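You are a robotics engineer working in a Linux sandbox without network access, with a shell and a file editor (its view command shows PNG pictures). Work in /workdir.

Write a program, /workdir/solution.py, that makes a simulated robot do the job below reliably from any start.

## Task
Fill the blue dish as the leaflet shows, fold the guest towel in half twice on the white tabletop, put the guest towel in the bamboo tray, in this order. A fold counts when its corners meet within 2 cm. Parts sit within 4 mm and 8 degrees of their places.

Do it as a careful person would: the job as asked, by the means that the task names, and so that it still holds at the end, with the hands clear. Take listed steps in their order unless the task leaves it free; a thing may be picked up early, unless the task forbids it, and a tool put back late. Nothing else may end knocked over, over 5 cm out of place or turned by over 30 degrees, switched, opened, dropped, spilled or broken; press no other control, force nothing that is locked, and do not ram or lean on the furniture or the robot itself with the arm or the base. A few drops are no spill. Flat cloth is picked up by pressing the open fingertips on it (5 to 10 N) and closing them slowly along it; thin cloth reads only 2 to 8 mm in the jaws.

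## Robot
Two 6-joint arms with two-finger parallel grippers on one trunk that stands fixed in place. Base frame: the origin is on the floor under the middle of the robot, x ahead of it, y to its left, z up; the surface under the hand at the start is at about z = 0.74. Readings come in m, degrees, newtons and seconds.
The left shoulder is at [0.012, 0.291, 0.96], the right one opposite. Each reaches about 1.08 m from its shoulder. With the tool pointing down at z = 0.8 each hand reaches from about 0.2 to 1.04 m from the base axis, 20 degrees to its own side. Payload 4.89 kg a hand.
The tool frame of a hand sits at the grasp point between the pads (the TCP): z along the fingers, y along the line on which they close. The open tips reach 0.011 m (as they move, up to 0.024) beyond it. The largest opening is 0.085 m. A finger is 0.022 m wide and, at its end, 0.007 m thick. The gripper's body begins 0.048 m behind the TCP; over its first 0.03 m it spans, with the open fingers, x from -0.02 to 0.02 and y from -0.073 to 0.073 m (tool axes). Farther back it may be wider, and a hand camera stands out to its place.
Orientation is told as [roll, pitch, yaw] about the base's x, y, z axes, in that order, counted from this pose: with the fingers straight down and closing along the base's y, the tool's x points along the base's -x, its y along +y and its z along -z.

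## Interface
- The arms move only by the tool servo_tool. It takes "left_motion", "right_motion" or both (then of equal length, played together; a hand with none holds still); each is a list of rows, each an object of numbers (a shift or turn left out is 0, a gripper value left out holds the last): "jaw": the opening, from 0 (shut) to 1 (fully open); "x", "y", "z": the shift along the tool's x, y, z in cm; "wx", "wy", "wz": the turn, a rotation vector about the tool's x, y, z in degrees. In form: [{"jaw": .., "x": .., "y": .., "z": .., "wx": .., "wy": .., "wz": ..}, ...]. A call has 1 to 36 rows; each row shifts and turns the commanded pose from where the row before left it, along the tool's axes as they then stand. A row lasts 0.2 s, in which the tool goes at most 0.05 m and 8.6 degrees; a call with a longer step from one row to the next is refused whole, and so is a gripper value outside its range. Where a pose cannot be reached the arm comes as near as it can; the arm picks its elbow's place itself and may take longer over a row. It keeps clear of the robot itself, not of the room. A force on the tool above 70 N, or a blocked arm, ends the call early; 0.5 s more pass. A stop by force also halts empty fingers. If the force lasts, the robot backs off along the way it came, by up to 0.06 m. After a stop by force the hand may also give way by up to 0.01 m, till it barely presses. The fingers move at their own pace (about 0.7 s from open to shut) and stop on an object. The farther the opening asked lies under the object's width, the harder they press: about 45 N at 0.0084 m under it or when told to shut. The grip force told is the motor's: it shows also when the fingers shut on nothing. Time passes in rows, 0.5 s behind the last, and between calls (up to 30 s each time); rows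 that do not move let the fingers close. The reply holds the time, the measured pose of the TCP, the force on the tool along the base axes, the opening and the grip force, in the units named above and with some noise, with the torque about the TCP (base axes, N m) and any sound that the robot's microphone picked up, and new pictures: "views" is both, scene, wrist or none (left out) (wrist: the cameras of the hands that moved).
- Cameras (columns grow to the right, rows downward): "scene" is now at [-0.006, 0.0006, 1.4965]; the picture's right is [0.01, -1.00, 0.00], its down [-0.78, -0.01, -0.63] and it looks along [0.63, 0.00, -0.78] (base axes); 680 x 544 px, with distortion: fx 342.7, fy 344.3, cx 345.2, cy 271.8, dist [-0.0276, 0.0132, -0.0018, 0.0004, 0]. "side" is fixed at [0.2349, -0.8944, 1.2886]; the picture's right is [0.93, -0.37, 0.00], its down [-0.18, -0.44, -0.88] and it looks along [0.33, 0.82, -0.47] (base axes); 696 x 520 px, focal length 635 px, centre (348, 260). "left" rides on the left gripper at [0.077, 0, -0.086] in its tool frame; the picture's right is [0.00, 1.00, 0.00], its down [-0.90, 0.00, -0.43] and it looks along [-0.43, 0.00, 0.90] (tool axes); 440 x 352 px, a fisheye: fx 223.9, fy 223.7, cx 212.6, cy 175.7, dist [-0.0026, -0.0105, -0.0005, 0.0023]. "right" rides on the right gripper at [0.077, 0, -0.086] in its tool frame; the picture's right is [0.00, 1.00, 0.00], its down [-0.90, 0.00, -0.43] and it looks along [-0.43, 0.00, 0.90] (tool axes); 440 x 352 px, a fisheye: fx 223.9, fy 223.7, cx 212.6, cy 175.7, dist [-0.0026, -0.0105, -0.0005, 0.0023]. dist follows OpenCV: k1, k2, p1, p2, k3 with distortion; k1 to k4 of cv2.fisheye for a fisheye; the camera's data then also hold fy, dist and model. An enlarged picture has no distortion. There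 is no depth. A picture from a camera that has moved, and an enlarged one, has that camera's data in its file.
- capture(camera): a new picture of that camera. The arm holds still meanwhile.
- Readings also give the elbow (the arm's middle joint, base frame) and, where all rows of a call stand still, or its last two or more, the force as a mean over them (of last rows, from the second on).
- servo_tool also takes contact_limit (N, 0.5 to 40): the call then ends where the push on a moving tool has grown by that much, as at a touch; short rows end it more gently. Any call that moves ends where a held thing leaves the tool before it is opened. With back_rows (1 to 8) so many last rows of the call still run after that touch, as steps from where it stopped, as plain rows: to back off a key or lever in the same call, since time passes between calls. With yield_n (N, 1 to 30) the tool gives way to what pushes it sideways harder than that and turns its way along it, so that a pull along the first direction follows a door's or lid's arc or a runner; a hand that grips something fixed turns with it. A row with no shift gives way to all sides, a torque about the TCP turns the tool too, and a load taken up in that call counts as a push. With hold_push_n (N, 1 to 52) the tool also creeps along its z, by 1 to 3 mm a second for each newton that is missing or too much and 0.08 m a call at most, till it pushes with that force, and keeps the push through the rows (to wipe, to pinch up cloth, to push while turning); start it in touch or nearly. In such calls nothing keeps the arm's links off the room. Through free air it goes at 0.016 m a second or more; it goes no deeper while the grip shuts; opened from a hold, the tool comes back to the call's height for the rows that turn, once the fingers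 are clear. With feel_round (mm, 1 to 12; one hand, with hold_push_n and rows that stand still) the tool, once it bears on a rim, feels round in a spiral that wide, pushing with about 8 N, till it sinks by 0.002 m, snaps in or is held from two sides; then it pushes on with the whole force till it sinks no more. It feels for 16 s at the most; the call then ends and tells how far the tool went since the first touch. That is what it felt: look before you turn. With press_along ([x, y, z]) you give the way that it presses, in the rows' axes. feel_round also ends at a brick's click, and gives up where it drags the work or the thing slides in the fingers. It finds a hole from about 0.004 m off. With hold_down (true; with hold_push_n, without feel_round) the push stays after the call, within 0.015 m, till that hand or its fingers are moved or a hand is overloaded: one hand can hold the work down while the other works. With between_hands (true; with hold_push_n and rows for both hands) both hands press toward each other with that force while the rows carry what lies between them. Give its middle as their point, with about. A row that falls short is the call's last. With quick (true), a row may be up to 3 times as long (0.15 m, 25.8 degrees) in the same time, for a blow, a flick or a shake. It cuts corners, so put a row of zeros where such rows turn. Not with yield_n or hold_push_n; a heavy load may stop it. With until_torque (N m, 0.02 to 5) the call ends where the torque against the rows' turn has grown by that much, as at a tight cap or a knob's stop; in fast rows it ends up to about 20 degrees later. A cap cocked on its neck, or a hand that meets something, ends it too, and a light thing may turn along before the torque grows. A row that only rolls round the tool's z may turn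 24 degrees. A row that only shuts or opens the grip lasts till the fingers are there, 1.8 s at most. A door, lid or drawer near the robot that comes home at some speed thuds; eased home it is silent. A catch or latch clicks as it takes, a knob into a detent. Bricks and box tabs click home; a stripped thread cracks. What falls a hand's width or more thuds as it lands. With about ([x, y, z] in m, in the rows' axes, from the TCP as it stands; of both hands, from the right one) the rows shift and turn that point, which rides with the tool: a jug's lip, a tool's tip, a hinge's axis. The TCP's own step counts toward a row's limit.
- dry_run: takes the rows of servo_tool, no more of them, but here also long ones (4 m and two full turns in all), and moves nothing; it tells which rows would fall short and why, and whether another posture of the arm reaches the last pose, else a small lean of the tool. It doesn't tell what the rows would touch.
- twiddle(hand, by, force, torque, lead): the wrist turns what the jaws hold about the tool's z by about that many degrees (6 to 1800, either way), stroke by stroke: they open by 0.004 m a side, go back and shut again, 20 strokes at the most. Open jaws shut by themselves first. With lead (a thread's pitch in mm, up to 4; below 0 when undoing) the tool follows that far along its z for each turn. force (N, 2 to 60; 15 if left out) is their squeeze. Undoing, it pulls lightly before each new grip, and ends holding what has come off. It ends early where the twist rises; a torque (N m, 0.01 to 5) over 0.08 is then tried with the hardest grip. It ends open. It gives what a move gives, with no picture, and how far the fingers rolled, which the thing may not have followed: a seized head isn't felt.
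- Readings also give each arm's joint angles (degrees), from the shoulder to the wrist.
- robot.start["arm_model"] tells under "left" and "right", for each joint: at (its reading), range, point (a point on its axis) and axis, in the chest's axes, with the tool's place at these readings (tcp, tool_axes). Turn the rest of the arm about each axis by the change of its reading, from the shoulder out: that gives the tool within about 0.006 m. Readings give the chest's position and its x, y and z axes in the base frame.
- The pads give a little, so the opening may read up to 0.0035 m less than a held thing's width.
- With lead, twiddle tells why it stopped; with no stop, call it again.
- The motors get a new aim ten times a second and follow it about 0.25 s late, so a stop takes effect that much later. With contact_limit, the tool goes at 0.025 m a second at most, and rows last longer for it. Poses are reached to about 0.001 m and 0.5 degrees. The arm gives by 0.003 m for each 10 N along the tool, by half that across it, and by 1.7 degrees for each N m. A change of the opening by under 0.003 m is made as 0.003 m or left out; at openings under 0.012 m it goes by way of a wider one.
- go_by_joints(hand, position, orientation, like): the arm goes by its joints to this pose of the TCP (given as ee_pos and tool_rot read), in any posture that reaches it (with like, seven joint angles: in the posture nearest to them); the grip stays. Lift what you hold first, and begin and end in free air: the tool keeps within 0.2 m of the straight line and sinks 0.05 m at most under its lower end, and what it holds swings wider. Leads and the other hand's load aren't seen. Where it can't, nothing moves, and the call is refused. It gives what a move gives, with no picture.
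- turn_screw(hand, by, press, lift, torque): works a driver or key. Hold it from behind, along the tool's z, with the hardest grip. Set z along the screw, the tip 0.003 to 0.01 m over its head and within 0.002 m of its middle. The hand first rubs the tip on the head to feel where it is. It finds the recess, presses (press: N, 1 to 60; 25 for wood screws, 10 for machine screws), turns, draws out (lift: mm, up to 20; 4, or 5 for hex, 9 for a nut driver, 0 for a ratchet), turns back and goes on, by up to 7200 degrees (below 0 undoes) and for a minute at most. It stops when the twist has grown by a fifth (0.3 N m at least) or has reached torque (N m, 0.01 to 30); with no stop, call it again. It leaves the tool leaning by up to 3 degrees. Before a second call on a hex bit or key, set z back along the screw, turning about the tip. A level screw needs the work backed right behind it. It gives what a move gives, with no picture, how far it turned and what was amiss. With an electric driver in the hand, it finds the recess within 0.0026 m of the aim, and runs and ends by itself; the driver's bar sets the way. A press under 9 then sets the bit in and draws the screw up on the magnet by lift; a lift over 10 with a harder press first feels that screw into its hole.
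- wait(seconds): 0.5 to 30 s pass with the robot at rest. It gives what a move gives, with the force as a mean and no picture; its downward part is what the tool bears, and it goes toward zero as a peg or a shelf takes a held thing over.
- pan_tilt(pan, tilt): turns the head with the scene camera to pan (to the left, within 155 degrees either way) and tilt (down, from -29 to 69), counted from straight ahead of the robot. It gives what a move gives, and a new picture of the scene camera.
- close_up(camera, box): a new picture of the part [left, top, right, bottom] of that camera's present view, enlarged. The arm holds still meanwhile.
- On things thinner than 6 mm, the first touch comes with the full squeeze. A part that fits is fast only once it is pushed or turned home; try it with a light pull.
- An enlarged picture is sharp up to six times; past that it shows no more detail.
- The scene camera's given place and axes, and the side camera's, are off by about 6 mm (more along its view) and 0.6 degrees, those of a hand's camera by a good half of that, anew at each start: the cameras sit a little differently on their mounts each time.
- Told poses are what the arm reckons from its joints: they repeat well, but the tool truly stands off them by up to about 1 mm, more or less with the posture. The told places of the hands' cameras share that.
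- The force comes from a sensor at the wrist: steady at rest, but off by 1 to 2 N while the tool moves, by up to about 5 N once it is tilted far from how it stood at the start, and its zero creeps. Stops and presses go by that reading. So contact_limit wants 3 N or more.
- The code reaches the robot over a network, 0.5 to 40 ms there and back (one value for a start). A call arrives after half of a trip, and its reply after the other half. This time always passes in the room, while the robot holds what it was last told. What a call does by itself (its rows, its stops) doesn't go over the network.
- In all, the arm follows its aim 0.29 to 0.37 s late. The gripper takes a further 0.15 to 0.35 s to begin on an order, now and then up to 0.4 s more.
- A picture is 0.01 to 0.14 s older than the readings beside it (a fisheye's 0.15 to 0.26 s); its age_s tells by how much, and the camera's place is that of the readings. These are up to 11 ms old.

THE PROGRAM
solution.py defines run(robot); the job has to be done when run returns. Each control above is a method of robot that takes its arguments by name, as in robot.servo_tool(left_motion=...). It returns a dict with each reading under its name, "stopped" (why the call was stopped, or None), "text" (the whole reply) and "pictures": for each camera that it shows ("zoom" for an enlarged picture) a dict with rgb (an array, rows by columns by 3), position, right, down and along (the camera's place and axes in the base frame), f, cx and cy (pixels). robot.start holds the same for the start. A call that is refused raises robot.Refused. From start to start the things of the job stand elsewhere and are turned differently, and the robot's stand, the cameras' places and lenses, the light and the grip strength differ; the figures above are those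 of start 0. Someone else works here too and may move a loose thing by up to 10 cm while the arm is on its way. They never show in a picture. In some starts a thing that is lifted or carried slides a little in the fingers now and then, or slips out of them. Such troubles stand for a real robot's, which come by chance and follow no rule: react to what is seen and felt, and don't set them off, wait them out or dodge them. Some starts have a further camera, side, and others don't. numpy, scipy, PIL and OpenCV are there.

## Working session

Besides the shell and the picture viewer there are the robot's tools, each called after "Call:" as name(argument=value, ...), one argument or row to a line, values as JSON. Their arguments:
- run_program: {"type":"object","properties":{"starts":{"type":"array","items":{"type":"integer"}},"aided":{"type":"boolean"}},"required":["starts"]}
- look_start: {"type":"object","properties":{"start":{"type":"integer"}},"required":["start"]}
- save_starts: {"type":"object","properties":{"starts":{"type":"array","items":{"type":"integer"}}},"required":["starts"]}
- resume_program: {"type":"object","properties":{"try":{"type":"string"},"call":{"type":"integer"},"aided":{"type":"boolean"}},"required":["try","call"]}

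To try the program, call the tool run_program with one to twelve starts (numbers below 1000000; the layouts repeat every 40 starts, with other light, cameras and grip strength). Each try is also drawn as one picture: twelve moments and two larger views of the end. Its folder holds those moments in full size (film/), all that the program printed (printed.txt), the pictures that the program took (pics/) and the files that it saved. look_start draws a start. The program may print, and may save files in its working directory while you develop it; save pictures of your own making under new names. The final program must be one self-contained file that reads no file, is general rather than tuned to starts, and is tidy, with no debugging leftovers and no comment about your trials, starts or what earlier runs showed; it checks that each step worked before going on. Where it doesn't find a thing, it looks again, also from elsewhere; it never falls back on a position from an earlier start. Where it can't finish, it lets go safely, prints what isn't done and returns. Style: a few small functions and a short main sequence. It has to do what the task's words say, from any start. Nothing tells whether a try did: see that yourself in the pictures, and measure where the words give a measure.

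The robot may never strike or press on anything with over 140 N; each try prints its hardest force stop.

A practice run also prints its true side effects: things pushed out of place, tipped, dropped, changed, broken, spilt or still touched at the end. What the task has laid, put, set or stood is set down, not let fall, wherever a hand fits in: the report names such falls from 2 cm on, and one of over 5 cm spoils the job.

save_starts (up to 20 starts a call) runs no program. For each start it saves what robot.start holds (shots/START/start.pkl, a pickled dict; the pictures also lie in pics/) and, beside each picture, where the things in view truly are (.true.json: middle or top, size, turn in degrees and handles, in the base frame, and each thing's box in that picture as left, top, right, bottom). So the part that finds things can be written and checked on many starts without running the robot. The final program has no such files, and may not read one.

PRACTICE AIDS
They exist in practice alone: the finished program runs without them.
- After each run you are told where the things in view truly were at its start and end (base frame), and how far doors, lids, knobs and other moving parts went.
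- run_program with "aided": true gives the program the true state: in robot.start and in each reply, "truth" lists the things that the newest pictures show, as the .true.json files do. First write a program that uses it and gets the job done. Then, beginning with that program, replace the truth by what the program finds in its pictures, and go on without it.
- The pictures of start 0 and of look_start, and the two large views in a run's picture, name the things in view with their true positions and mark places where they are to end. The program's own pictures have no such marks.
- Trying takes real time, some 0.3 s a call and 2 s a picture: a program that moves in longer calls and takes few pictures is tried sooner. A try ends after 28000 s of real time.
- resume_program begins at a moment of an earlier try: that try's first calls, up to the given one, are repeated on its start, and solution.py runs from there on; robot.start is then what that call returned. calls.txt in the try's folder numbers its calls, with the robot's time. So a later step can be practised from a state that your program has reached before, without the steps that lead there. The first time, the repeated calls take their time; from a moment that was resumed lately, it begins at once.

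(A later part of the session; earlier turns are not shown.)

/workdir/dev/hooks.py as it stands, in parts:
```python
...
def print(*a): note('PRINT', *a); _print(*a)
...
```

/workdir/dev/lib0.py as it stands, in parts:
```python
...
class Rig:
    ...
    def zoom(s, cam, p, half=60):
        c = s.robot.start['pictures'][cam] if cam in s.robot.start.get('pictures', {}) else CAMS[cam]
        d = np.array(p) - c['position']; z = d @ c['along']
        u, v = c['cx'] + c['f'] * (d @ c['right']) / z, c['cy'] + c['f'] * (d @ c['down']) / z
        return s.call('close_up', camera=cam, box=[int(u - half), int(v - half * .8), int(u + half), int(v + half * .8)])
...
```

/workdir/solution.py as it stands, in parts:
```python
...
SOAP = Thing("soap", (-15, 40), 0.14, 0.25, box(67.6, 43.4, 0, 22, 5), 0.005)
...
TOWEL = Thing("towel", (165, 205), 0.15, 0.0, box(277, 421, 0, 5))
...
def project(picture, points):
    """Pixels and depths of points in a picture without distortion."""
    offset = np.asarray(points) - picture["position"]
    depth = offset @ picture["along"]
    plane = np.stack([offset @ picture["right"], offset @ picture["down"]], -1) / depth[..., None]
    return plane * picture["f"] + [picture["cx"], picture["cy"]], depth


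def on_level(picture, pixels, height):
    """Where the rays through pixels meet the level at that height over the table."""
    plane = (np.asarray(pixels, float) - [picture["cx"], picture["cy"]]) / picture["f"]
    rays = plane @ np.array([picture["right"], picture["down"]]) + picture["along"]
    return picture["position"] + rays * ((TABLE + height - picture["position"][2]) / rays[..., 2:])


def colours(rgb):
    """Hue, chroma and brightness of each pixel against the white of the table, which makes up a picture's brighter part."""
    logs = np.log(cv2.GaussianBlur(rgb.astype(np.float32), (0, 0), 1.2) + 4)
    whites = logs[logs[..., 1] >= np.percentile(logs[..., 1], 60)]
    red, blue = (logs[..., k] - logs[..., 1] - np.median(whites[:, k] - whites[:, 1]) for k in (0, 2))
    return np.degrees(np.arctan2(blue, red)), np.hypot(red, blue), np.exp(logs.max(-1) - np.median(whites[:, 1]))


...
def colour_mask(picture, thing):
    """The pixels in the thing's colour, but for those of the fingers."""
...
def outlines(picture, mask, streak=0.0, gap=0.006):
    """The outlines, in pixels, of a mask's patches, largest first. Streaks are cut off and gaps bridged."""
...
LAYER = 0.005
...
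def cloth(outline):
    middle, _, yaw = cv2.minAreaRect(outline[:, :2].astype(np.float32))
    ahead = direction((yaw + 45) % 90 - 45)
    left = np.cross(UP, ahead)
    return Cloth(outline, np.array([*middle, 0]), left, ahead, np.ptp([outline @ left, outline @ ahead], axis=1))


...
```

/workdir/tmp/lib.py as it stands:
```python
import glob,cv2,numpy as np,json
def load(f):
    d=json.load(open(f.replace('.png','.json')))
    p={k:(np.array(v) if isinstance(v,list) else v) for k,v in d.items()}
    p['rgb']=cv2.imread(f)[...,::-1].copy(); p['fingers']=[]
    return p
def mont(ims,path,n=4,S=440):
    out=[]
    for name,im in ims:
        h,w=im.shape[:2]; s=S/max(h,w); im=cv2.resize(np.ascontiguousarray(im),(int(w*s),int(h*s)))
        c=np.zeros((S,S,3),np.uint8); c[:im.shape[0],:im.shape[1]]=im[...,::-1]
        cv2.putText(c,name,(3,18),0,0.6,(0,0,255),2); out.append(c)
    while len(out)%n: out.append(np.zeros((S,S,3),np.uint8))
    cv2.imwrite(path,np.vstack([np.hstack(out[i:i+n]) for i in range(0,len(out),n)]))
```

Call:
run_program(
  starts=[30,257,205,272,240,167,264,213,118,270,192,228],
  aided=false,
)

```text
start 30: the program ran to its end; ended at 375 s after 194 calls; force stops 0; side effects: none; picture: runs/042_start30/film.png
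truly, at the start (base frame, m): guest dish middle [0.611, -0.289, 0.748], turned 53.0 degrees; slatted drainer middle [0.743, -0.172, 0.748], turned -81.0 degrees; guest soap middle [0.838, -0.215, 0.751], turned 20.0 degrees; guest nailbrush middle [0.733, -0.35, 0.754], turned 156.0 degrees; guest towel middle [0.757, 0.11, 0.743], its own corners [[0.576, 0.297, 0.743], [0.656, -0.116, 0.743], [0.929, -0.074, 0.743], [0.849, 0.339, 0.743]], 100% lying open; white tabletop top [0.87, 0.1, 0.74], turned -90.0 degrees; bamboo tray top [0.73, 0.485, 0.745], turned -90.0 degrees; bamboo tray middle [0.73, 0.485, 0.751], turned -90.0 degrees; leaflet middle [1.057, -0.153, 0.873], turned -96.0 degrees
truly, at the end (base frame, m): guest dish middle [0.611, -0.289, 0.748], turned 53.0 degrees; slatted drainer middle [0.597, -0.307, 0.753], turned 54.0 degrees; guest soap middle [0.598, -0.306, 0.773], turned 53.0 degrees; guest nailbrush middle [0.64, -0.25, 0.759], turned -127.0 degrees; guest towel middle [0.722, 0.49, 0.758], its own corners [[0.656, 0.395, 0.783], [0.656, 0.395, 0.748], [0.656, 0.395, 0.754], [0.669, 0.409, 0.769]], 26% lying open; white tabletop top [0.87, 0.1, 0.74], turned -90.0 degrees; bamboo tray top [0.73, 0.485, 0.745], turned -90.0 degrees

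start 257: the program ran to its end; ended at 369 s after 192 calls; force stops 0; side effects: none; picture: runs/042_start257/film.png
truly, at the start (base frame, m): guest dish middle [0.599, -0.381, 0.748], turned -113.0 degrees; slatted drainer middle [0.72, -0.582, 0.748], turned -141.0 degrees; guest soap middle [0.803, -0.395, 0.751], turned -117.0 degrees; guest nailbrush middle [0.695, -0.359, 0.754], turned -7.0 degrees; guest towel middle [0.7, -0.026, 0.743], its own corners [[0.525, 0.167, 0.743], [0.592, -0.249, 0.743], [0.867, -0.215, 0.743], [0.799, 0.2, 0.743]], 100% lying open; white tabletop top [0.82, -0.05, 0.74], turned -90.0 degrees; bamboo tray top [0.68, 0.335, 0.745], turned -90.0 degrees
truly, at the end (base frame, m): guest dish middle [0.599, -0.381, 0.748], turned -113.0 degrees; slatted drainer middle [0.61, -0.359, 0.753], turned -113.0 degrees; guest soap middle [0.609, -0.359, 0.773], turned -113.0 degrees; guest nailbrush middle [0.58, -0.426, 0.759], turned 67.0 degrees; guest towel middle [0.677, 0.337, 0.757], its own corners [[0.618, 0.235, 0.769], [0.616, 0.238, 0.748], [0.617, 0.234, 0.754], [0.622, 0.231, 0.759]], 27% lying open; white tabletop top [0.82, -0.05, 0.74], turned -90.0 degrees; bamboo tray top [0.68, 0.335, 0.745], turned -90.0 degrees

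start 205: the program ran to its end; ended at 486 s after 258 calls; force stops 0; side effects: none; picture: runs/042_start205/film.png
truly, at the start (base frame, m): guest dish middle [0.687, -0.36, 0.748], turned 52.0 degrees; slatted drainer middle [0.771, -0.196, 0.748], turned -167.0 degrees; guest soap middle [0.945, -0.157, 0.751], turned 134.0 degrees; guest nailbrush middle [0.806, -0.351, 0.754], turned 5.0 degrees; guest towel middle [0.782, 0.11, 0.743], its own corners [[0.627, 0.319, 0.743], [0.655, -0.101, 0.743], [0.931, -0.094, 0.743], [0.902, 0.326, 0.743]], 100% lying open; white tabletop top [0.92, 0.1, 0.74], turned -90.0 degrees; bamboo tray top [0.78, 0.485, 0.745], turned -90.0 degrees; bamboo tray middle [0.78, 0.485, 0.751], turned -90.0 degrees
truly, at the end (base frame, m): guest dish middle [0.687, -0.36, 0.748], turned 52.0 degrees; slatted drainer middle [0.673, -0.378, 0.753], turned -127.0 degrees; guest soap middle [0.673, -0.379, 0.773], turned -127.0 degrees; guest nailbrush middle [0.716, -0.321, 0.759], turned 53.0 degrees; guest towel middle [0.775, 0.484, 0.757], its own corners [[0.707, 0.39, 0.767], [0.716, 0.381, 0.748], [0.713, 0.382, 0.754], [0.712, 0.38, 0.759]], 27% lying open; white tabletop top [0.92, 0.1, 0.74], turned -90.0 degrees; bamboo tray top [0.78, 0.485, 0.745], turned -90.0 degrees
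Trying again: stopped in row 9 (right hand): the held thing left the tool; the commanded pose is now the measured one
Trying again: stopped in row 13 (right hand): the held thing left the tool; the commanded pose is now the measured one

start 272: the program ran to its end; ended at 397 s after 205 calls; force stops 0; side effects: none; picture: runs/042_start272/film.png
truly, at the start (base frame, m): guest dish middle [0.668, -0.23, 0.748], turned -77.0 degrees; slatted drainer middle [0.812, -0.156, 0.748], turned 179.0 degrees; guest soap middle [0.792, -0.274, 0.751], turned 105.0 degrees; guest nailbrush middle [0.78, -0.386, 0.754], turned 131.0 degrees; guest towel middle [0.72, 0.116, 0.743], its own corners [[0.543, 0.307, 0.743], [0.614, -0.108, 0.743], [0.888, -0.072, 0.743], [0.817, 0.343, 0.743]], 100% lying open; white tabletop top [0.82, 0.1, 0.74], turned -90.0 degrees; bamboo tray top [0.68, 0.485, 0.745], turned -90.0 degrees; leaflet middle [1.013, -0.165, 0.873], turned -101.0 degrees; bamboo tray middle [0.68, 0.485, 0.751], turned -90.0 degrees
truly, at the end (base frame, m): guest dish middle [0.668, -0.23, 0.748], turned -77.0 degrees; slatted drainer middle [0.663, -0.207, 0.753], turned 103.0 degrees; guest soap middle [0.663, -0.206, 0.773], turned 103.0 degrees; guest nailbrush middle [0.68, -0.276, 0.759], turned 103.0 degrees; guest towel middle [0.675, 0.491, 0.757], its own corners [[0.608, 0.395, 0.769], [0.611, 0.392, 0.748], [0.609, 0.391, 0.754], [0.612, 0.388, 0.759]], 26% lying open; white tabletop top [0.82, 0.1, 0.74], turned -90.0 degrees; bamboo tray top [0.68, 0.485, 0.745], turned -90.0 degrees
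Trying again: the drainer is not in the fingers

start 240: the program ran to its end; ended at 367 s after 196 calls; force stops 0; side effects: none; picture: runs/042_start240/film.png
truly, at the start (base frame, m): guest dish middle [0.462, -0.348, 0.748], turned -84.0 degrees; slatted drainer middle [0.561, -0.303, 0.748], turned 93.0 degrees; guest soap middle [0.716, -0.311, 0.751], turned -67.0 degrees; guest nailbrush middle [0.64, -0.495, 0.754], turned -67.0 degrees; guest towel middle [0.637, 0.018, 0.743], its own corners [[0.47, 0.218, 0.743], [0.522, -0.2, 0.743], [0.797, -0.177, 0.743], [0.745, 0.24, 0.743]], 100% lying open; white tabletop top [0.72, 0.0, 0.74], turned -90.0 degrees; bamboo tray top [0.58, 0.385, 0.745], turned -90.0 degrees; bamboo tray middle [0.58, 0.385, 0.751], turned -90.0 degrees
truly, at the end (base frame, m): guest dish middle [0.462, -0.348, 0.748], turned -84.0 degrees; slatted drainer middle [0.46, -0.324, 0.753], turned 96.0 degrees; guest soap middle [0.46, -0.324, 0.773], turned -84.0 degrees; guest nailbrush middle [0.467, -0.397, 0.759], turned -84.0 degrees; guest towel middle [0.575, 0.382, 0.758], its own corners [[0.509, 0.288, 0.769], [0.514, 0.28, 0.748], [0.513, 0.281, 0.755], [0.514, 0.278, 0.764]], 26% lying open; white tabletop top [0.72, 0.0, 0.74], turned -90.0 degrees; bamboo tray top [0.58, 0.385, 0.745], turned -90.0 degrees

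start 167: the program ran to its end; ended at 236 s after 143 calls; force stops 0; side effects: none; picture: runs/042_start167/film.png
truly, at the start (base frame, m): guest dish middle [0.464, -0.47, 0.748], turned 60.0 degrees; slatted drainer middle [0.708, -0.415, 0.748], turned -84.0 degrees; guest soap middle [0.608, -0.32, 0.751], turned 71.0 degrees; guest nailbrush middle [0.587, -0.438, 0.754], turned 52.0 degrees; guest towel middle [0.606, -0.043, 0.743], its own corners [[0.422, 0.142, 0.743], [0.509, -0.27, 0.743], [0.781, -0.224, 0.743], [0.694, 0.188, 0.743]], 100% lying open; white tabletop top [0.72, -0.05, 0.74], turned -90.0 degrees; bamboo tray top [0.58, 0.335, 0.745], turned -90.0 degrees; bamboo tray middle [0.58, 0.335, 0.751], turned -90.0 degrees
truly, at the end (base frame, m): guest dish middle [0.464, -0.47, 0.748], turned 60.0 degrees; slatted drainer middle [0.453, -0.489, 0.753], turned -120.0 degrees; guest soap middle [0.453, -0.491, 0.773], turned 59.0 degrees; guest nailbrush middle [0.491, -0.425, 0.759], turned 59.0 degrees; guest towel middle [0.606, -0.043, 0.743], its own corners [[0.422, 0.142, 0.743], [0.509, -0.27, 0.743], [0.781, -0.224, 0.743], [0.694, 0.188, 0.743]], 100% lying open; white tabletop top [0.72, -0.05, 0.74], turned -90.0 degrees; bamboo tray top [0.58, 0.335, 0.745], turned -90.0 degrees
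Trying again: the drainer is not in the fingers
Stopped: the soap cannot be made out. Not done: fill the dish, fold the towel twice, put the towel in the tray.

start 264: the program ran to its end; ended at 382 s after 190 calls; force stops 0; side effects: none; picture: runs/042_start264/film.png
truly, at the start (base frame, m): guest dish middle [0.531, -0.17, 0.748], turned -92.0 degrees; slatted drainer middle [0.633, -0.167, 0.748], turned 16.0 degrees; guest soap middle [0.753, -0.264, 0.751], turned 154.0 degrees; guest nailbrush middle [0.792, -0.37, 0.754], turned -98.0 degrees; guest towel middle [0.69, 0.099, 0.743], its own corners [[0.522, 0.298, 0.743], [0.575, -0.12, 0.743], [0.85, -0.096, 0.743], [0.797, 0.322, 0.743]], 100% lying open; white tabletop top [0.82, 0.1, 0.74], turned -90.0 degrees; bamboo tray top [0.68, 0.485, 0.745], turned -90.0 degrees; bamboo tray middle [0.68, 0.485, 0.751], turned -90.0 degrees; leaflet middle [0.975, -0.09, 0.873], turned -87.0 degrees
truly, at the end (base frame, m): guest dish middle [0.529, -0.17, 0.748], turned -90.0 degrees; slatted drainer middle [0.53, -0.147, 0.753], turned 89.0 degrees; guest soap middle [0.531, -0.144, 0.773], turned -90.0 degrees; guest nailbrush middle [0.528, -0.218, 0.759], turned -91.0 degrees; guest towel middle [0.674, 0.492, 0.758], its own corners [[0.604, 0.398, 0.77], [0.609, 0.396, 0.748], [0.604, 0.395, 0.754], [0.609, 0.39, 0.757]], 26% lying open; white tabletop top [0.82, 0.1, 0.74], turned -90.0 degrees; bamboo tray top [0.68, 0.485, 0.745], turned -90.0 degrees

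start 213: the program ran to its end; ended at 379 s after 190 calls; force stops 0; side effects: none; picture: runs/042_start213/film.png
truly, at the start (base frame, m): guest dish middle [0.636, -0.3, 0.748], turned -95.0 degrees; slatted drainer middle [0.735, -0.171, 0.748], turned 65.0 degrees; guest soap middle [0.88, -0.298, 0.751], turned -53.0 degrees; guest nailbrush middle [0.743, -0.269, 0.754], turned 45.0 degrees; guest towel middle [0.739, 0.126, 0.743], its own corners [[0.567, 0.322, 0.743], [0.628, -0.095, 0.743], [0.903, -0.066, 0.743], [0.841, 0.351, 0.743]], 100% lying open; white tabletop top [0.87, 0.1, 0.74], turned -90.0 degrees; bamboo tray top [0.73, 0.485, 0.745], turned -90.0 degrees; bamboo tray middle [0.73, 0.485, 0.751], turned -90.0 degrees
truly, at the end (base frame, m): guest dish middle [0.637, -0.3, 0.748], turned -95.0 degrees; slatted drainer middle [0.637, -0.276, 0.753], turned 85.0 degrees; guest soap middle [0.637, -0.276, 0.773], turned 85.0 degrees; guest nailbrush middle [0.632, -0.348, 0.759], turned 85.0 degrees; guest towel middle [0.726, 0.494, 0.758], its own corners [[0.659, 0.399, 0.768], [0.663, 0.395, 0.748], [0.66, 0.393, 0.754], [0.662, 0.392, 0.759]], 26% lying open; white tabletop top [0.87, 0.1, 0.74], turned -90.0 degrees; bamboo tray top [0.73, 0.485, 0.745], turned -90.0 degrees

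start 118: the program ran to its end; ended at 384 s after 192 calls; force stops 0; side effects: none; picture: runs/042_start118/film.png
truly, at the start (base frame, m): guest dish middle [0.528, -0.249, 0.748], turned 73.0 degrees; slatted drainer middle [0.706, -0.116, 0.748], turned -28.0 degrees; guest soap middle [0.802, -0.223, 0.751], turned 135.0 degrees; guest nailbrush middle [0.749, -0.311, 0.754], turned -98.0 degrees; guest towel middle [0.724, 0.155, 0.743], its own corners [[0.56, 0.358, 0.743], [0.604, -0.061, 0.743], [0.879, -0.043, 0.743], [0.836, 0.375, 0.743]], 100% lying open; white tabletop top [0.82, 0.15, 0.74], turned -90.0 degrees; bamboo tray top [0.68, 0.535, 0.745], turned -90.0 degrees
truly, at the end (base frame, m): guest dish middle [0.528, -0.249, 0.748], turned 73.0 degrees; slatted drainer middle [0.522, -0.271, 0.753], turned 73.0 degrees; guest soap middle [0.523, -0.271, 0.773], turned -107.0 degrees; guest nailbrush middle [0.543, -0.203, 0.759], turned -107.0 degrees; guest towel middle [0.674, 0.542, 0.758], its own corners [[0.604, 0.448, 0.768], [0.609, 0.446, 0.748], [0.607, 0.447, 0.754], [0.609, 0.44, 0.759]], 26% lying open; white tabletop top [0.82, 0.15, 0.74], turned -90.0 degrees; bamboo tray top [0.68, 0.535, 0.745], turned -90.0 degrees; bamboo tray middle [0.68, 0.535, 0.751], turned -90.0 degrees

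start 270: the program ran to its end; ended at 424 s after 219 calls; force stops 0; side effects: none; picture: runs/042_start270/film.png
truly, at the start (base frame, m): guest dish middle [0.611, -0.289, 0.748], turned 53.0 degrees; slatted drainer middle [0.743, -0.172, 0.748], turned -81.0 degrees; guest soap middle [0.838, -0.215, 0.751], turned 20.0 degrees; guest nailbrush middle [0.733, -0.35, 0.754], turned 156.0 degrees; guest towel middle [0.757, 0.11, 0.743], its own corners [[0.576, 0.297, 0.743], [0.656, -0.116, 0.743], [0.929, -0.073, 0.743], [0.849, 0.339, 0.743]], 100% lying open; white tabletop top [0.87, 0.1, 0.74], turned -90.0 degrees; bamboo tray top [0.73, 0.485, 0.745], turned -90.0 degrees; bamboo tray middle [0.73, 0.485, 0.751], turned -90.0 degrees
truly, at the end (base frame, m): guest dish middle [0.611, -0.289, 0.748], turned 53.0 degrees; slatted drainer middle [0.597, -0.309, 0.753], turned 53.0 degrees; guest soap middle [0.597, -0.308, 0.773], turned 53.0 degrees; guest nailbrush middle [0.641, -0.252, 0.759], turned -127.0 degrees; guest towel middle [0.726, 0.494, 0.758], its own corners [[0.663, 0.397, 0.769], [0.664, 0.393, 0.748], [0.663, 0.393, 0.754], [0.67, 0.39, 0.759]], 25% lying open; white tabletop top [0.87, 0.1, 0.74], turned -90.0 degrees; bamboo tray top [0.73, 0.485, 0.745], turned -90.0 degrees
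Trying again: the soap is not in the fingers

start 192: the program ran to its end; ended at 490 s after 252 calls; force stops 0; side effects: none; picture: runs/042_start192/film.png
truly, at the start (base frame, m): guest dish middle [0.668, -0.23, 0.748], turned -77.0 degrees; slatted drainer middle [0.812, -0.156, 0.748], turned 179.0 degrees; guest soap middle [0.792, -0.274, 0.751], turned 105.0 degrees; guest nailbrush middle [0.78, -0.386, 0.754], turned 131.0 degrees; guest towel middle [0.72, 0.116, 0.743], its own corners [[0.543, 0.307, 0.743], [0.614, -0.108, 0.743], [0.888, -0.072, 0.743], [0.817, 0.343, 0.743]], 100% lying open; white tabletop top [0.82, 0.1, 0.74], turned -90.0 degrees; bamboo tray top [0.68, 0.485, 0.745], turned -90.0 degrees; bamboo tray middle [0.68, 0.485, 0.751], turned -90.0 degrees; leaflet middle [1.013, -0.165, 0.873], turned -101.0 degrees
truly, at the end (base frame, m): guest dish middle [0.668, -0.23, 0.748], turned -77.0 degrees; slatted drainer middle [0.662, -0.207, 0.753], turned 104.0 degrees; guest soap middle [0.663, -0.207, 0.773], turned 104.0 degrees; guest nailbrush middle [0.679, -0.276, 0.759], turned 103.0 degrees; guest towel middle [0.674, 0.488, 0.757], its own corners [[0.603, 0.394, 0.768], [0.61, 0.391, 0.748], [0.606, 0.391, 0.754], [0.607, 0.385, 0.759]], 26% lying open; white tabletop top [0.82, 0.1, 0.74], turned -90.0 degrees; bamboo tray top [0.68, 0.485, 0.745], turned -90.0 degrees
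Trying again: stopped in row 4 (right hand): the held thing left the tool; the commanded pose is now the measured one
Trying again: stopped in row 4 (right hand): the held thing left the tool; the commanded pose is now the measured one

start 228: the program ran to its end; ended at 456 s after 238 calls; force stops 0; side effects: none; picture: runs/042_start228/film.png
truly, at the start (base frame, m): guest dish middle [0.578, -0.376, 0.748], turned 35.0 degrees; slatted drainer middle [0.757, -0.329, 0.748], turned -88.0 degrees; guest soap middle [0.574, -0.162, 0.751], turned 75.0 degrees; guest nailbrush middle [0.785, -0.155, 0.754], turned 83.0 degrees; guest towel middle [0.624, 0.115, 0.743], its own corners [[0.462, 0.318, 0.743], [0.504, -0.1, 0.743], [0.78, -0.084, 0.743], [0.737, 0.335, 0.743]], 100% lying open; white tabletop top [0.77, 0.1, 0.74], turned -90.0 degrees; bamboo tray top [0.63, 0.485, 0.745], turned -90.0 degrees; bamboo tray middle [0.63, 0.485, 0.751], turned -90.0 degrees; leaflet middle [0.971, -0.25, 0.873], turned -85.0 degrees
truly, at the end (base frame, m): guest dish middle [0.578, -0.376, 0.748], turned 35.0 degrees; slatted drainer middle [0.559, -0.389, 0.753], turned -145.0 degrees; guest soap middle [0.56, -0.388, 0.773], turned 35.0 degrees; guest nailbrush middle [0.618, -0.348, 0.759], turned 35.0 degrees; guest towel middle [0.624, 0.487, 0.757], its own corners [[0.549, 0.396, 0.767], [0.561, 0.39, 0.748], [0.556, 0.391, 0.754], [0.554, 0.388, 0.759]], 27% lying open; white tabletop top [0.77, 0.1, 0.74], turned -90.0 degrees; bamboo tray top [0.63, 0.485, 0.745], turned -90.0 degrees; bamboo tray middle [0.63, 0.485, 0.751], turned -90.0 degrees
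Trying again: the drainer is not in the fingers
Trying again: stopped in row 11 (right hand): the held thing left the tool; the commanded pose is now the measured one
```

```bash
cd /workdir && cp solution.py good/solution_042.py && python3 - <<'E'
exec(open('/workdir/solution.py').read()); exec(open('/workdir/tmp/lib.py').read())
fs=sorted(glob.glob('/workdir/runs/042_start167/pics/*zoom.png'))
ims=[]
for f in fs[-12:]:
    p=load(f); v=p['rgb'].copy(); m=colour_mask(p,SOAP)>0
    v[m]=(0,255,0)
    ims+=[(f.split('/')[-1][:3],p['rgb']),('',v)]
mont(ims,'/workdir/tmp/m0.png',6,300)
fs=sorted(glob.glob('/workdir/runs/042_start30/pics/*zoom.png'))
mont([(f.split('/')[-1][:3],load(f)['rgb']) for f in fs[-16:]],'/workdir/tmp/m1.png',4,440)
E
```

```text
(no output)
```

View /workdir/tmp/m0.png

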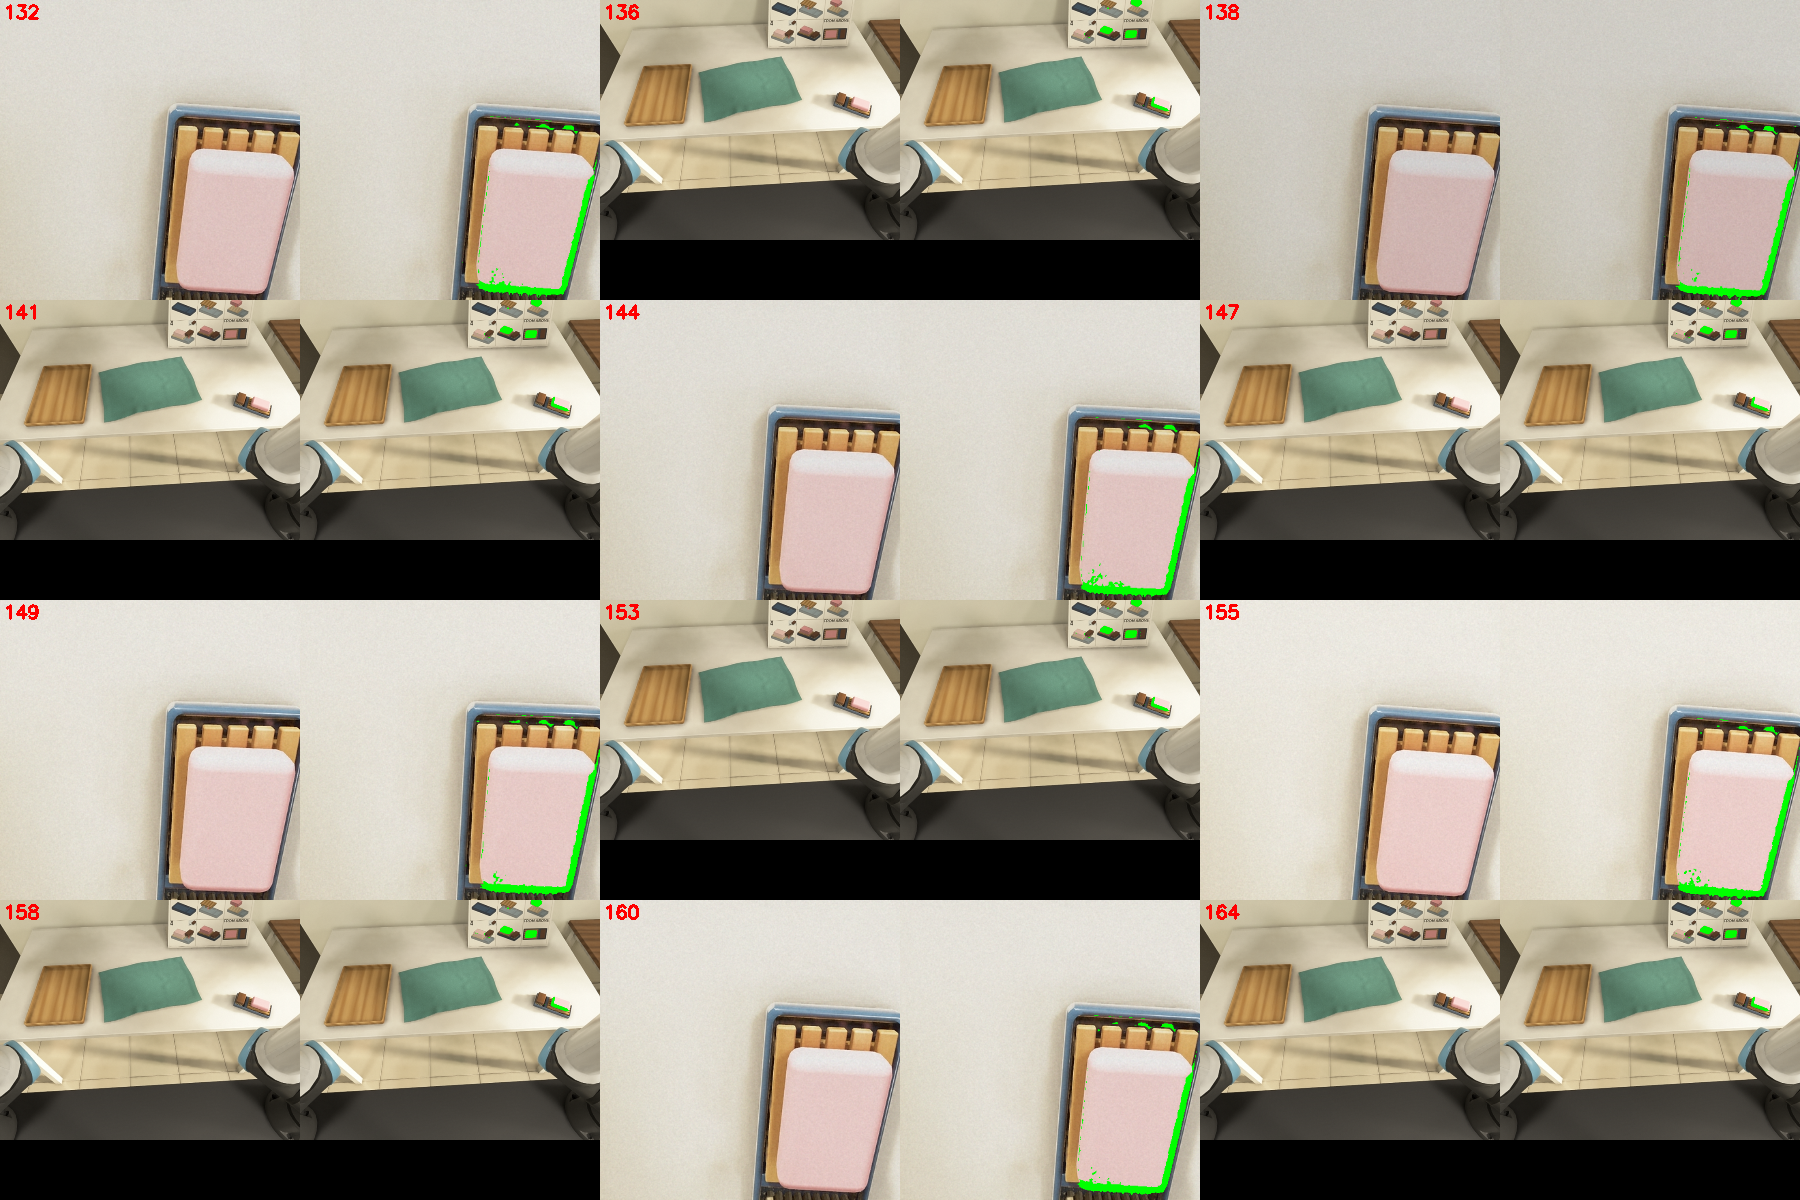

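View /workdir/tmp/m1.png

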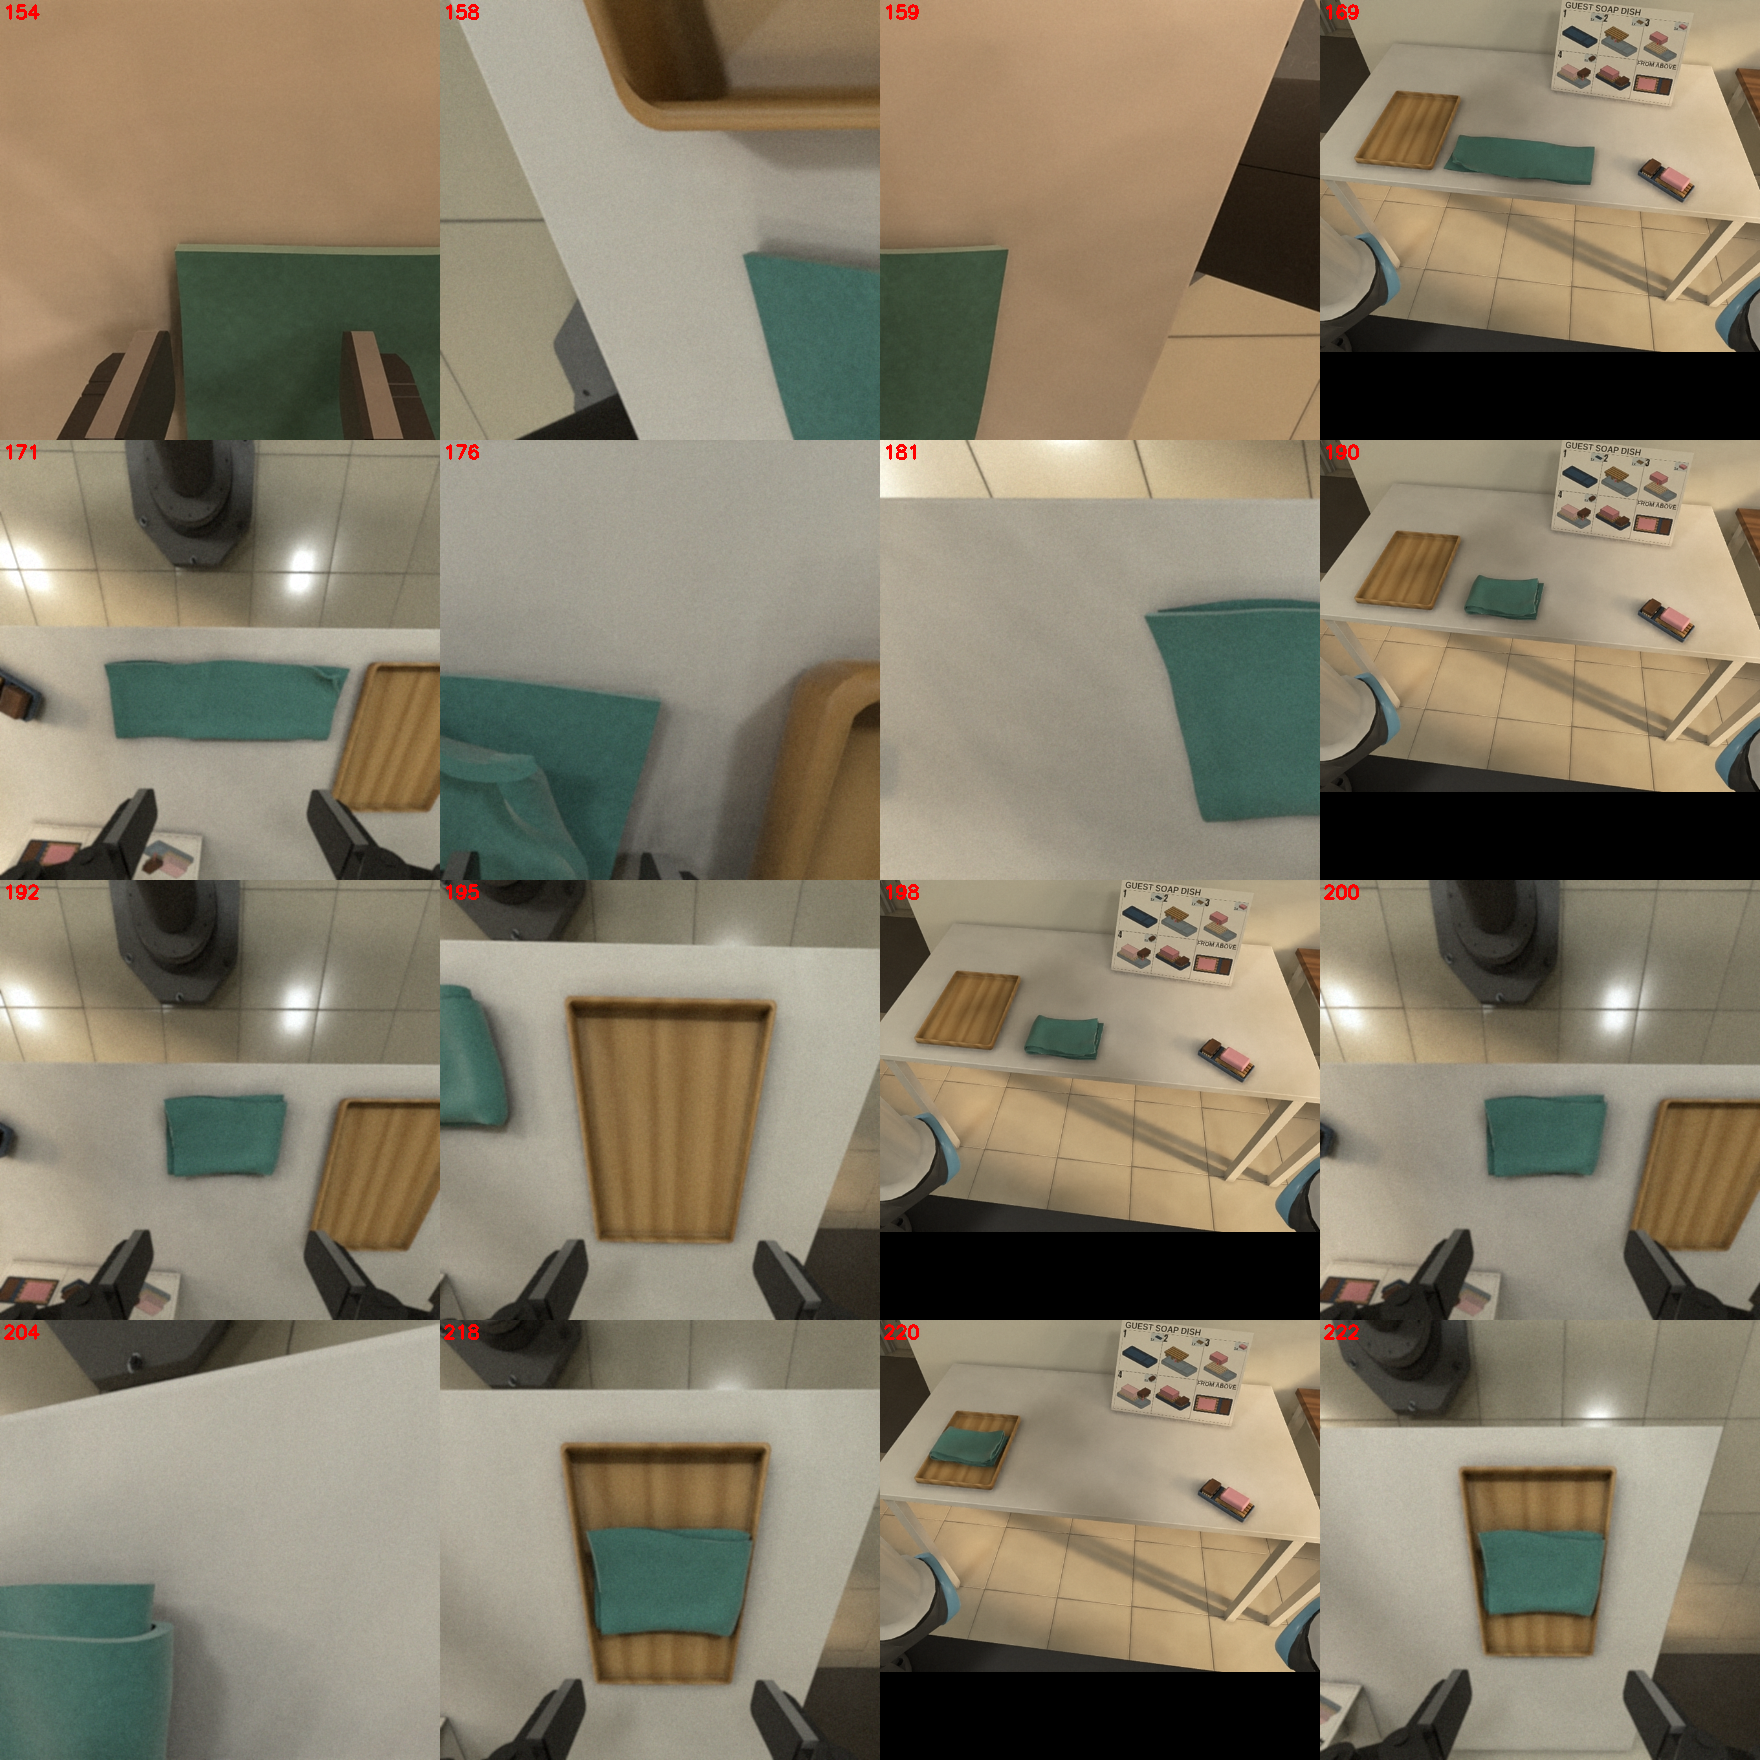

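```bash
cd /workdir && cat > tmp/t15.py <<'E'
exec(open('/workdir/solution.py').read()); exec(open('/workdir/tmp/lib.py').read())
np.set_printoptions(precision=3,suppress=True,linewidth=200)
ims=[]
for r,n in (('167','132'),('167','136'),('167','160')):
    p=load(f'/workdir/runs/042_start{r}/pics/{n}_zoom.png'); hue,ch,br=colours(p['rgb'])
    for c in (0.1,0.07,0.05):
        v=p['rgb'].copy(); v[colour_mask(p,SOAP._replace(chroma=c))>0]=(0,255,0); ims.append((f'{n} {c}',v))
    if n=='132':
        h,w=hue.shape
        for y,x in((0.75,0.8),(0.62,0.8),(0.54,0.8),(0.9,0.7),(0.9,0.1),(0.2,0.5)): print(y,x,p['rgb'][int(y*h),int(x*w)],hue[int(y*h),int(x*w)],ch[int(y*h),int(x*w)])
fs=sorted(glob.glob('/workdir/runs/042_start167/pics/*zoom.png'))
for f in fs[16:25]: ims.append((f.split('/')[-1][:3],load(f)['rgb']))
mont(ims,'/workdir/tmp/m0.png',6,300)

# overview pictures after the first fold
rows=[];ims=[]
for f in sorted(glob.glob('/workdir/runs/0[1-4]*/pics/*zoom.png')):
    if int(f.split('/')[3][:3])<16: continue
    d=json.load(open(f.replace('.png','.json')))
    if not(1.1<d['position'][2]<1.2 and d['position'][1]>-0.2): continue
    p=load(f); o=outlines(p,colour_mask(p,TOWEL))
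    if not o: continue
    t=cloth(on_level(p,o[0],LAYER)*[1,1,0])
    if abs(t.extent[0]-0.434)<0.03 and abs(t.extent[1]-0.147)<0.02: rows.append(f)
json.dump(rows,open('/workdir/tmp/fold1.json','w')); print(len(rows))
E
python3 tmp/t15.py; grep -n "" runs/042_start30/calls.txt | sed -n 128,156p | cut -d: -f2 | tr '\n' ';'; cat dev/hooks.py; cat dev/m_towel.py
```

```text
0.75 0.8 [222 194 191] 10.124079 0.12166396
0.62 0.8 [222 193 190] 10.339998 0.12033236
0.54 0.8 [220 217 218] 94.60236 0.03546563
0.9 0.7 [221 190 186] 6.8890314 0.12786098
0.9 0.1 [213 207 190] -72.24907 0.05038481
0.2 0.5 [226 224 214] -113.59161 0.0021541466
73
128 234.2 s close_up;129 242.5 s servo_tool;130 245.3 s servo_tool;131 245.3 s close_up;132 245.4 s close_up;133 248.3 s servo_tool;134 249.7 s servo_tool;135 252.3 s servo_tool;136 254.0 s servo_tool;137 255.8 s servo_tool;138 257.1 s servo_tool;139 258.3 s servo_tool;140 262.4 s servo_tool;141 262.4 s close_up;142 266.1 s servo_tool;143 266.1 s close_up;144 268.6 s servo_tool;145 270.2 s servo_tool;146 273.9 s servo_tool;147 273.9 s close_up;148 283.4 s servo_tool;149 287.6 s servo_tool;150 290.2 s servo_tool;151 290.3 s close_up;152 294.1 s servo_tool;153 295.6 s servo_tool;154 298.2 s servo_tool;155 299.9 s servo_tool;156 301.9 s servo_tool;
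import pickle, functools
np.set_printoptions(precision=3, suppress=True, linewidth=200)
LOG = []
NAMES = {'dish': 'guest dish', 'drainer': 'slatted drainer', 'soap': 'guest soap', 'nailbrush': 'guest nailbrush', 'tray': 'bamboo tray', 'towel': 'guest towel'}
TRUTH = {}
class Spy:
    def __init__(s, robot):
        s._r = robot; s.start = robot.start; s.Refused = robot.Refused; s.n = 0; s.t = 0
        for t in robot.start.get('truth', []): TRUTH[t['name']] = t
    def __getattr__(s, name):
        f = getattr(s._r, name)
        def g(**k):
            r = f(**k); s.n += 1; s.t = r.get('time_s', s.t)
            for t in r.get('truth', []) or []: TRUTH[t['name']] = t
            if r.get('stopped'): note('  stop', r['stopped'][:90])
            return r
        return g
def note(*a):
    LOG.append(' '.join(map(str, ('#%d' % SPY.n, 't%.0f' % SPY.t) + a)))
def terr(name, p):
    t = TRUTH.get(NAMES[name])
    if not t: return '(%.4f %.4f %.1f l%.1f)' % (p.x, p.y, p.yaw, p.lift * 1000)
    c = t.get('centre', t.get('top'))
    return 'tilt%d ' % t.get('tilt', 0) + 'err(%.1f %.1f %.1f l%.1f)' % ((p.x - c[0]) * 1000, (p.y - c[1]) * 1000, half_turn(p.yaw - t['yaw']), p.lift * 1000 - (t['foot_top_z'][0] - TABLE) * 1000 if 'foot_top_z' in t else 0)
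PICS = []
_sightings = sightings
def sightings(picture, thing, guess=None, free=()):
    r = _sightings(picture, thing, guess, free)
    if guess is not None: note('  see', thing.name, *([terr(thing.name, r[0].pose), 'm%.2f' % r[0].match, 'l%.1f' % (r[0].pose.lift * 1000)] if r else ['none']))
    PICS.append(dict(n=SPY.n, pic=picture, thing=thing.name, guess=None if guess is None else tuple(guess), free=free, truth=dict(TRUTH)))
    return r
def wrap(name):
    f = globals()[name]
    def g(rig, *a, **k):
        note(name, 'begin')
        try: r = f(rig, *a, **k)
        except Failed as e: note(name, 'FAILED', e); raise
        note(name, 'end', 'R', rig.pose('right')[:3], 'w %.1f %.1f' % (rig.opening('left') * 1000, rig.opening('right') * 1000))
        return r
    globals()[name] = g
for _n in ['pick', 'set_down', 'pinch', 'put_aside', 'draw_aside']:
    if _n in globals(): wrap(_n)
_outlines = colour_mask
def colour_mask(picture, thing, *a):
    if thing is TOWEL: PICS.append(dict(n=SPY.n, pic=picture, thing='towel', guess=None, truth=dict(TRUTH)))
    return _outlines(picture, thing, *a)
def towel_truth(rig, tag, zoom=None):
    t = TRUTH.get('guest towel')
    if zoom and t:
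        c = np.array(t['own_corners']).mean(0) if zoom == 1 else np.array(t.get('centre'))
        lens = rig.robot.start['pictures'].get('side')
        if lens:
            u, v = project(lens, np.array(t['centre']))[0]; h = 130
            r = rig.robot.close_up(camera='side', box=[int(max(0, u - h)), int(max(0, v - h * .75)), int(min(696, u + h)), int(min(520, v + h * .75))])
            PICS.append(dict(n=SPY.n, pic=dict(r['pictures']['zoom'], fingers=[]), thing=None, tag=tag, guess=None)); t = TRUTH.get('guest towel')
    if not t: return
    C = np.array(t['own_corners']) * 1000
    if np.linalg.norm(C[0] - C[1]) > 300:
        u = unit((C[0] - C[1]) * [1, 1, 0]); M = np.array([u, np.cross(u, UP), UP])
        note('TOWEL', tag, 'C0', C[0], 'C1', C[1], '3-0', (M @ (C[3] - C[0])).round(), '2-1', (M @ (C[2] - C[1])).round(), 'top', t['top_z'])
    else:
        a = heading(np.array(t['centre']) * 1000 - C.mean(0)) + 33.5; u = direction(a); M = np.array([u, np.cross(u, UP), UP])
        note('TOWEL', tag, 'C1', C[1], *[(M @ (C[k] - C[1])).round() for k in (2, 3, 0)], 'spread %.1f' % max(distance(a, b) for a in C for b in C), '3d %.1f' % max(np.linalg.norm(a - b) for a in C for b in C), 'top', t['top_z'], t['lies_open'], t['centre'], 'dir %.0f' % a)
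def snap(rig, tag, hand='left'):
    lens = rig.robot.start['pictures'].get('side')
    if lens:
        (u, v), d = project(lens, rig.tips(hand)); h = 0.1 * lens['f'] / d
        r = rig.robot.close_up(camera='side', box=[int(max(0, u - h)), int(max(0, v - h * .6)), int(min(696, u + h)), int(min(520, v + h * .9))])
        PICS.append(dict(n=SPY.n, pic=dict(r['pictures']['zoom'], fingers=[]), thing=None, tag=tag, guess=None))
    towel_truth(rig, tag)
_fd = Rig.feel_down
def fd(self, hand, depth):
    z = self.tips(hand)[2]; _fd(self, hand, depth)
    note('  felt %.1f of %.1f, tips %.1f' % ((z - self.tips(hand)[2]) * 1000, depth * 1000, (self.tips(hand)[2] - TABLE) * 1000), self.readings[hand + '_force'])
Rig.feel_down = fd
_vt = view_towel
def view_towel(rig, tray):
    t = _vt(rig, tray)
    try: f = folds_in(t)
    except Failed: f = 9
    note('extent', t.extent, 'folds', f, 'in tray', is_in_tray(t, tray))
    towel_truth(rig, 'tray' if distance(t.middle, tray) < 0.1 else 'fold%d' % f, 2)
    return t
_cs = corner_shift
def corner_shift(rig, hand, towel, side, end):
    r = _cs(rig, hand, towel, side, end); note('  corner shift', hand, side, end, r * 1000); return r
_print = print
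def print(*a): note('PRINT', *a); _print(*a)
_run = run
def run(robot):
    global SPY, VARIANT
    import os
    VARIANT = int(os.getcwd().split('start')[-1].split('_')[0])
    SPY = Spy(robot)
    try: (main if 'main' in globals() else _run)(SPY)
    finally:
        open('log.txt', 'w').write('\n'.join(LOG) + '\n'); pickle.dump(PICS, open('pics.pkl', 'wb'))
def main(robot):
    rig = Rig(robot)
    try:
        tray = survey(rig, TRAY)
        rough = tray
        tray = calibrate(rig, 'left', TRAY, tray, tray)
        calibrate(rig, 'right', DISH, survey(rig, DISH, tray), tray)
        rig.park(['right'])
        towel = view_towel(rig, (tray.x, tray.y - 0.385), LAYER); towel_truth(rig, 'start')
        note('corner errs', [((towel.corners[k] - c)[:2] * 1000).round(1) for k, c in zip([(1, -1), (-1, -1), (-1, 1), (1, 1)], TRUTH['guest towel']['own_corners'])])
        if square_up(rig, towel, tray):
            rig.grip(HANDS, OPEN); rig.park(['right'])
            towel = view_towel(rig, (tray.x, tray.y - 0.385), LAYER); towel_truth(rig, 'squared', 2)
        first_fold(rig, towel)
        rig.park(['right'])
        towel = view_towel(rig, middle_of(towel) - towel.ahead * 0.06, LAYER); towel_truth(rig, 'fold1', 2)
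        second_fold(rig, towel)
        towel = view_towel(rig, middle_of(towel) + towel.left * 0.05, 2 * LAYER); towel_truth(rig, 'fold2', 2)
        lay_in_tray(rig, towel, tray)
        towel = view_towel(rig, tray, 2 * LAYER); towel_truth(rig, 'tray', 2)
    except Failed as e:
        print('FAILED', e); note('FAILED', e); towel_truth(rig, 'failed', 2)
```

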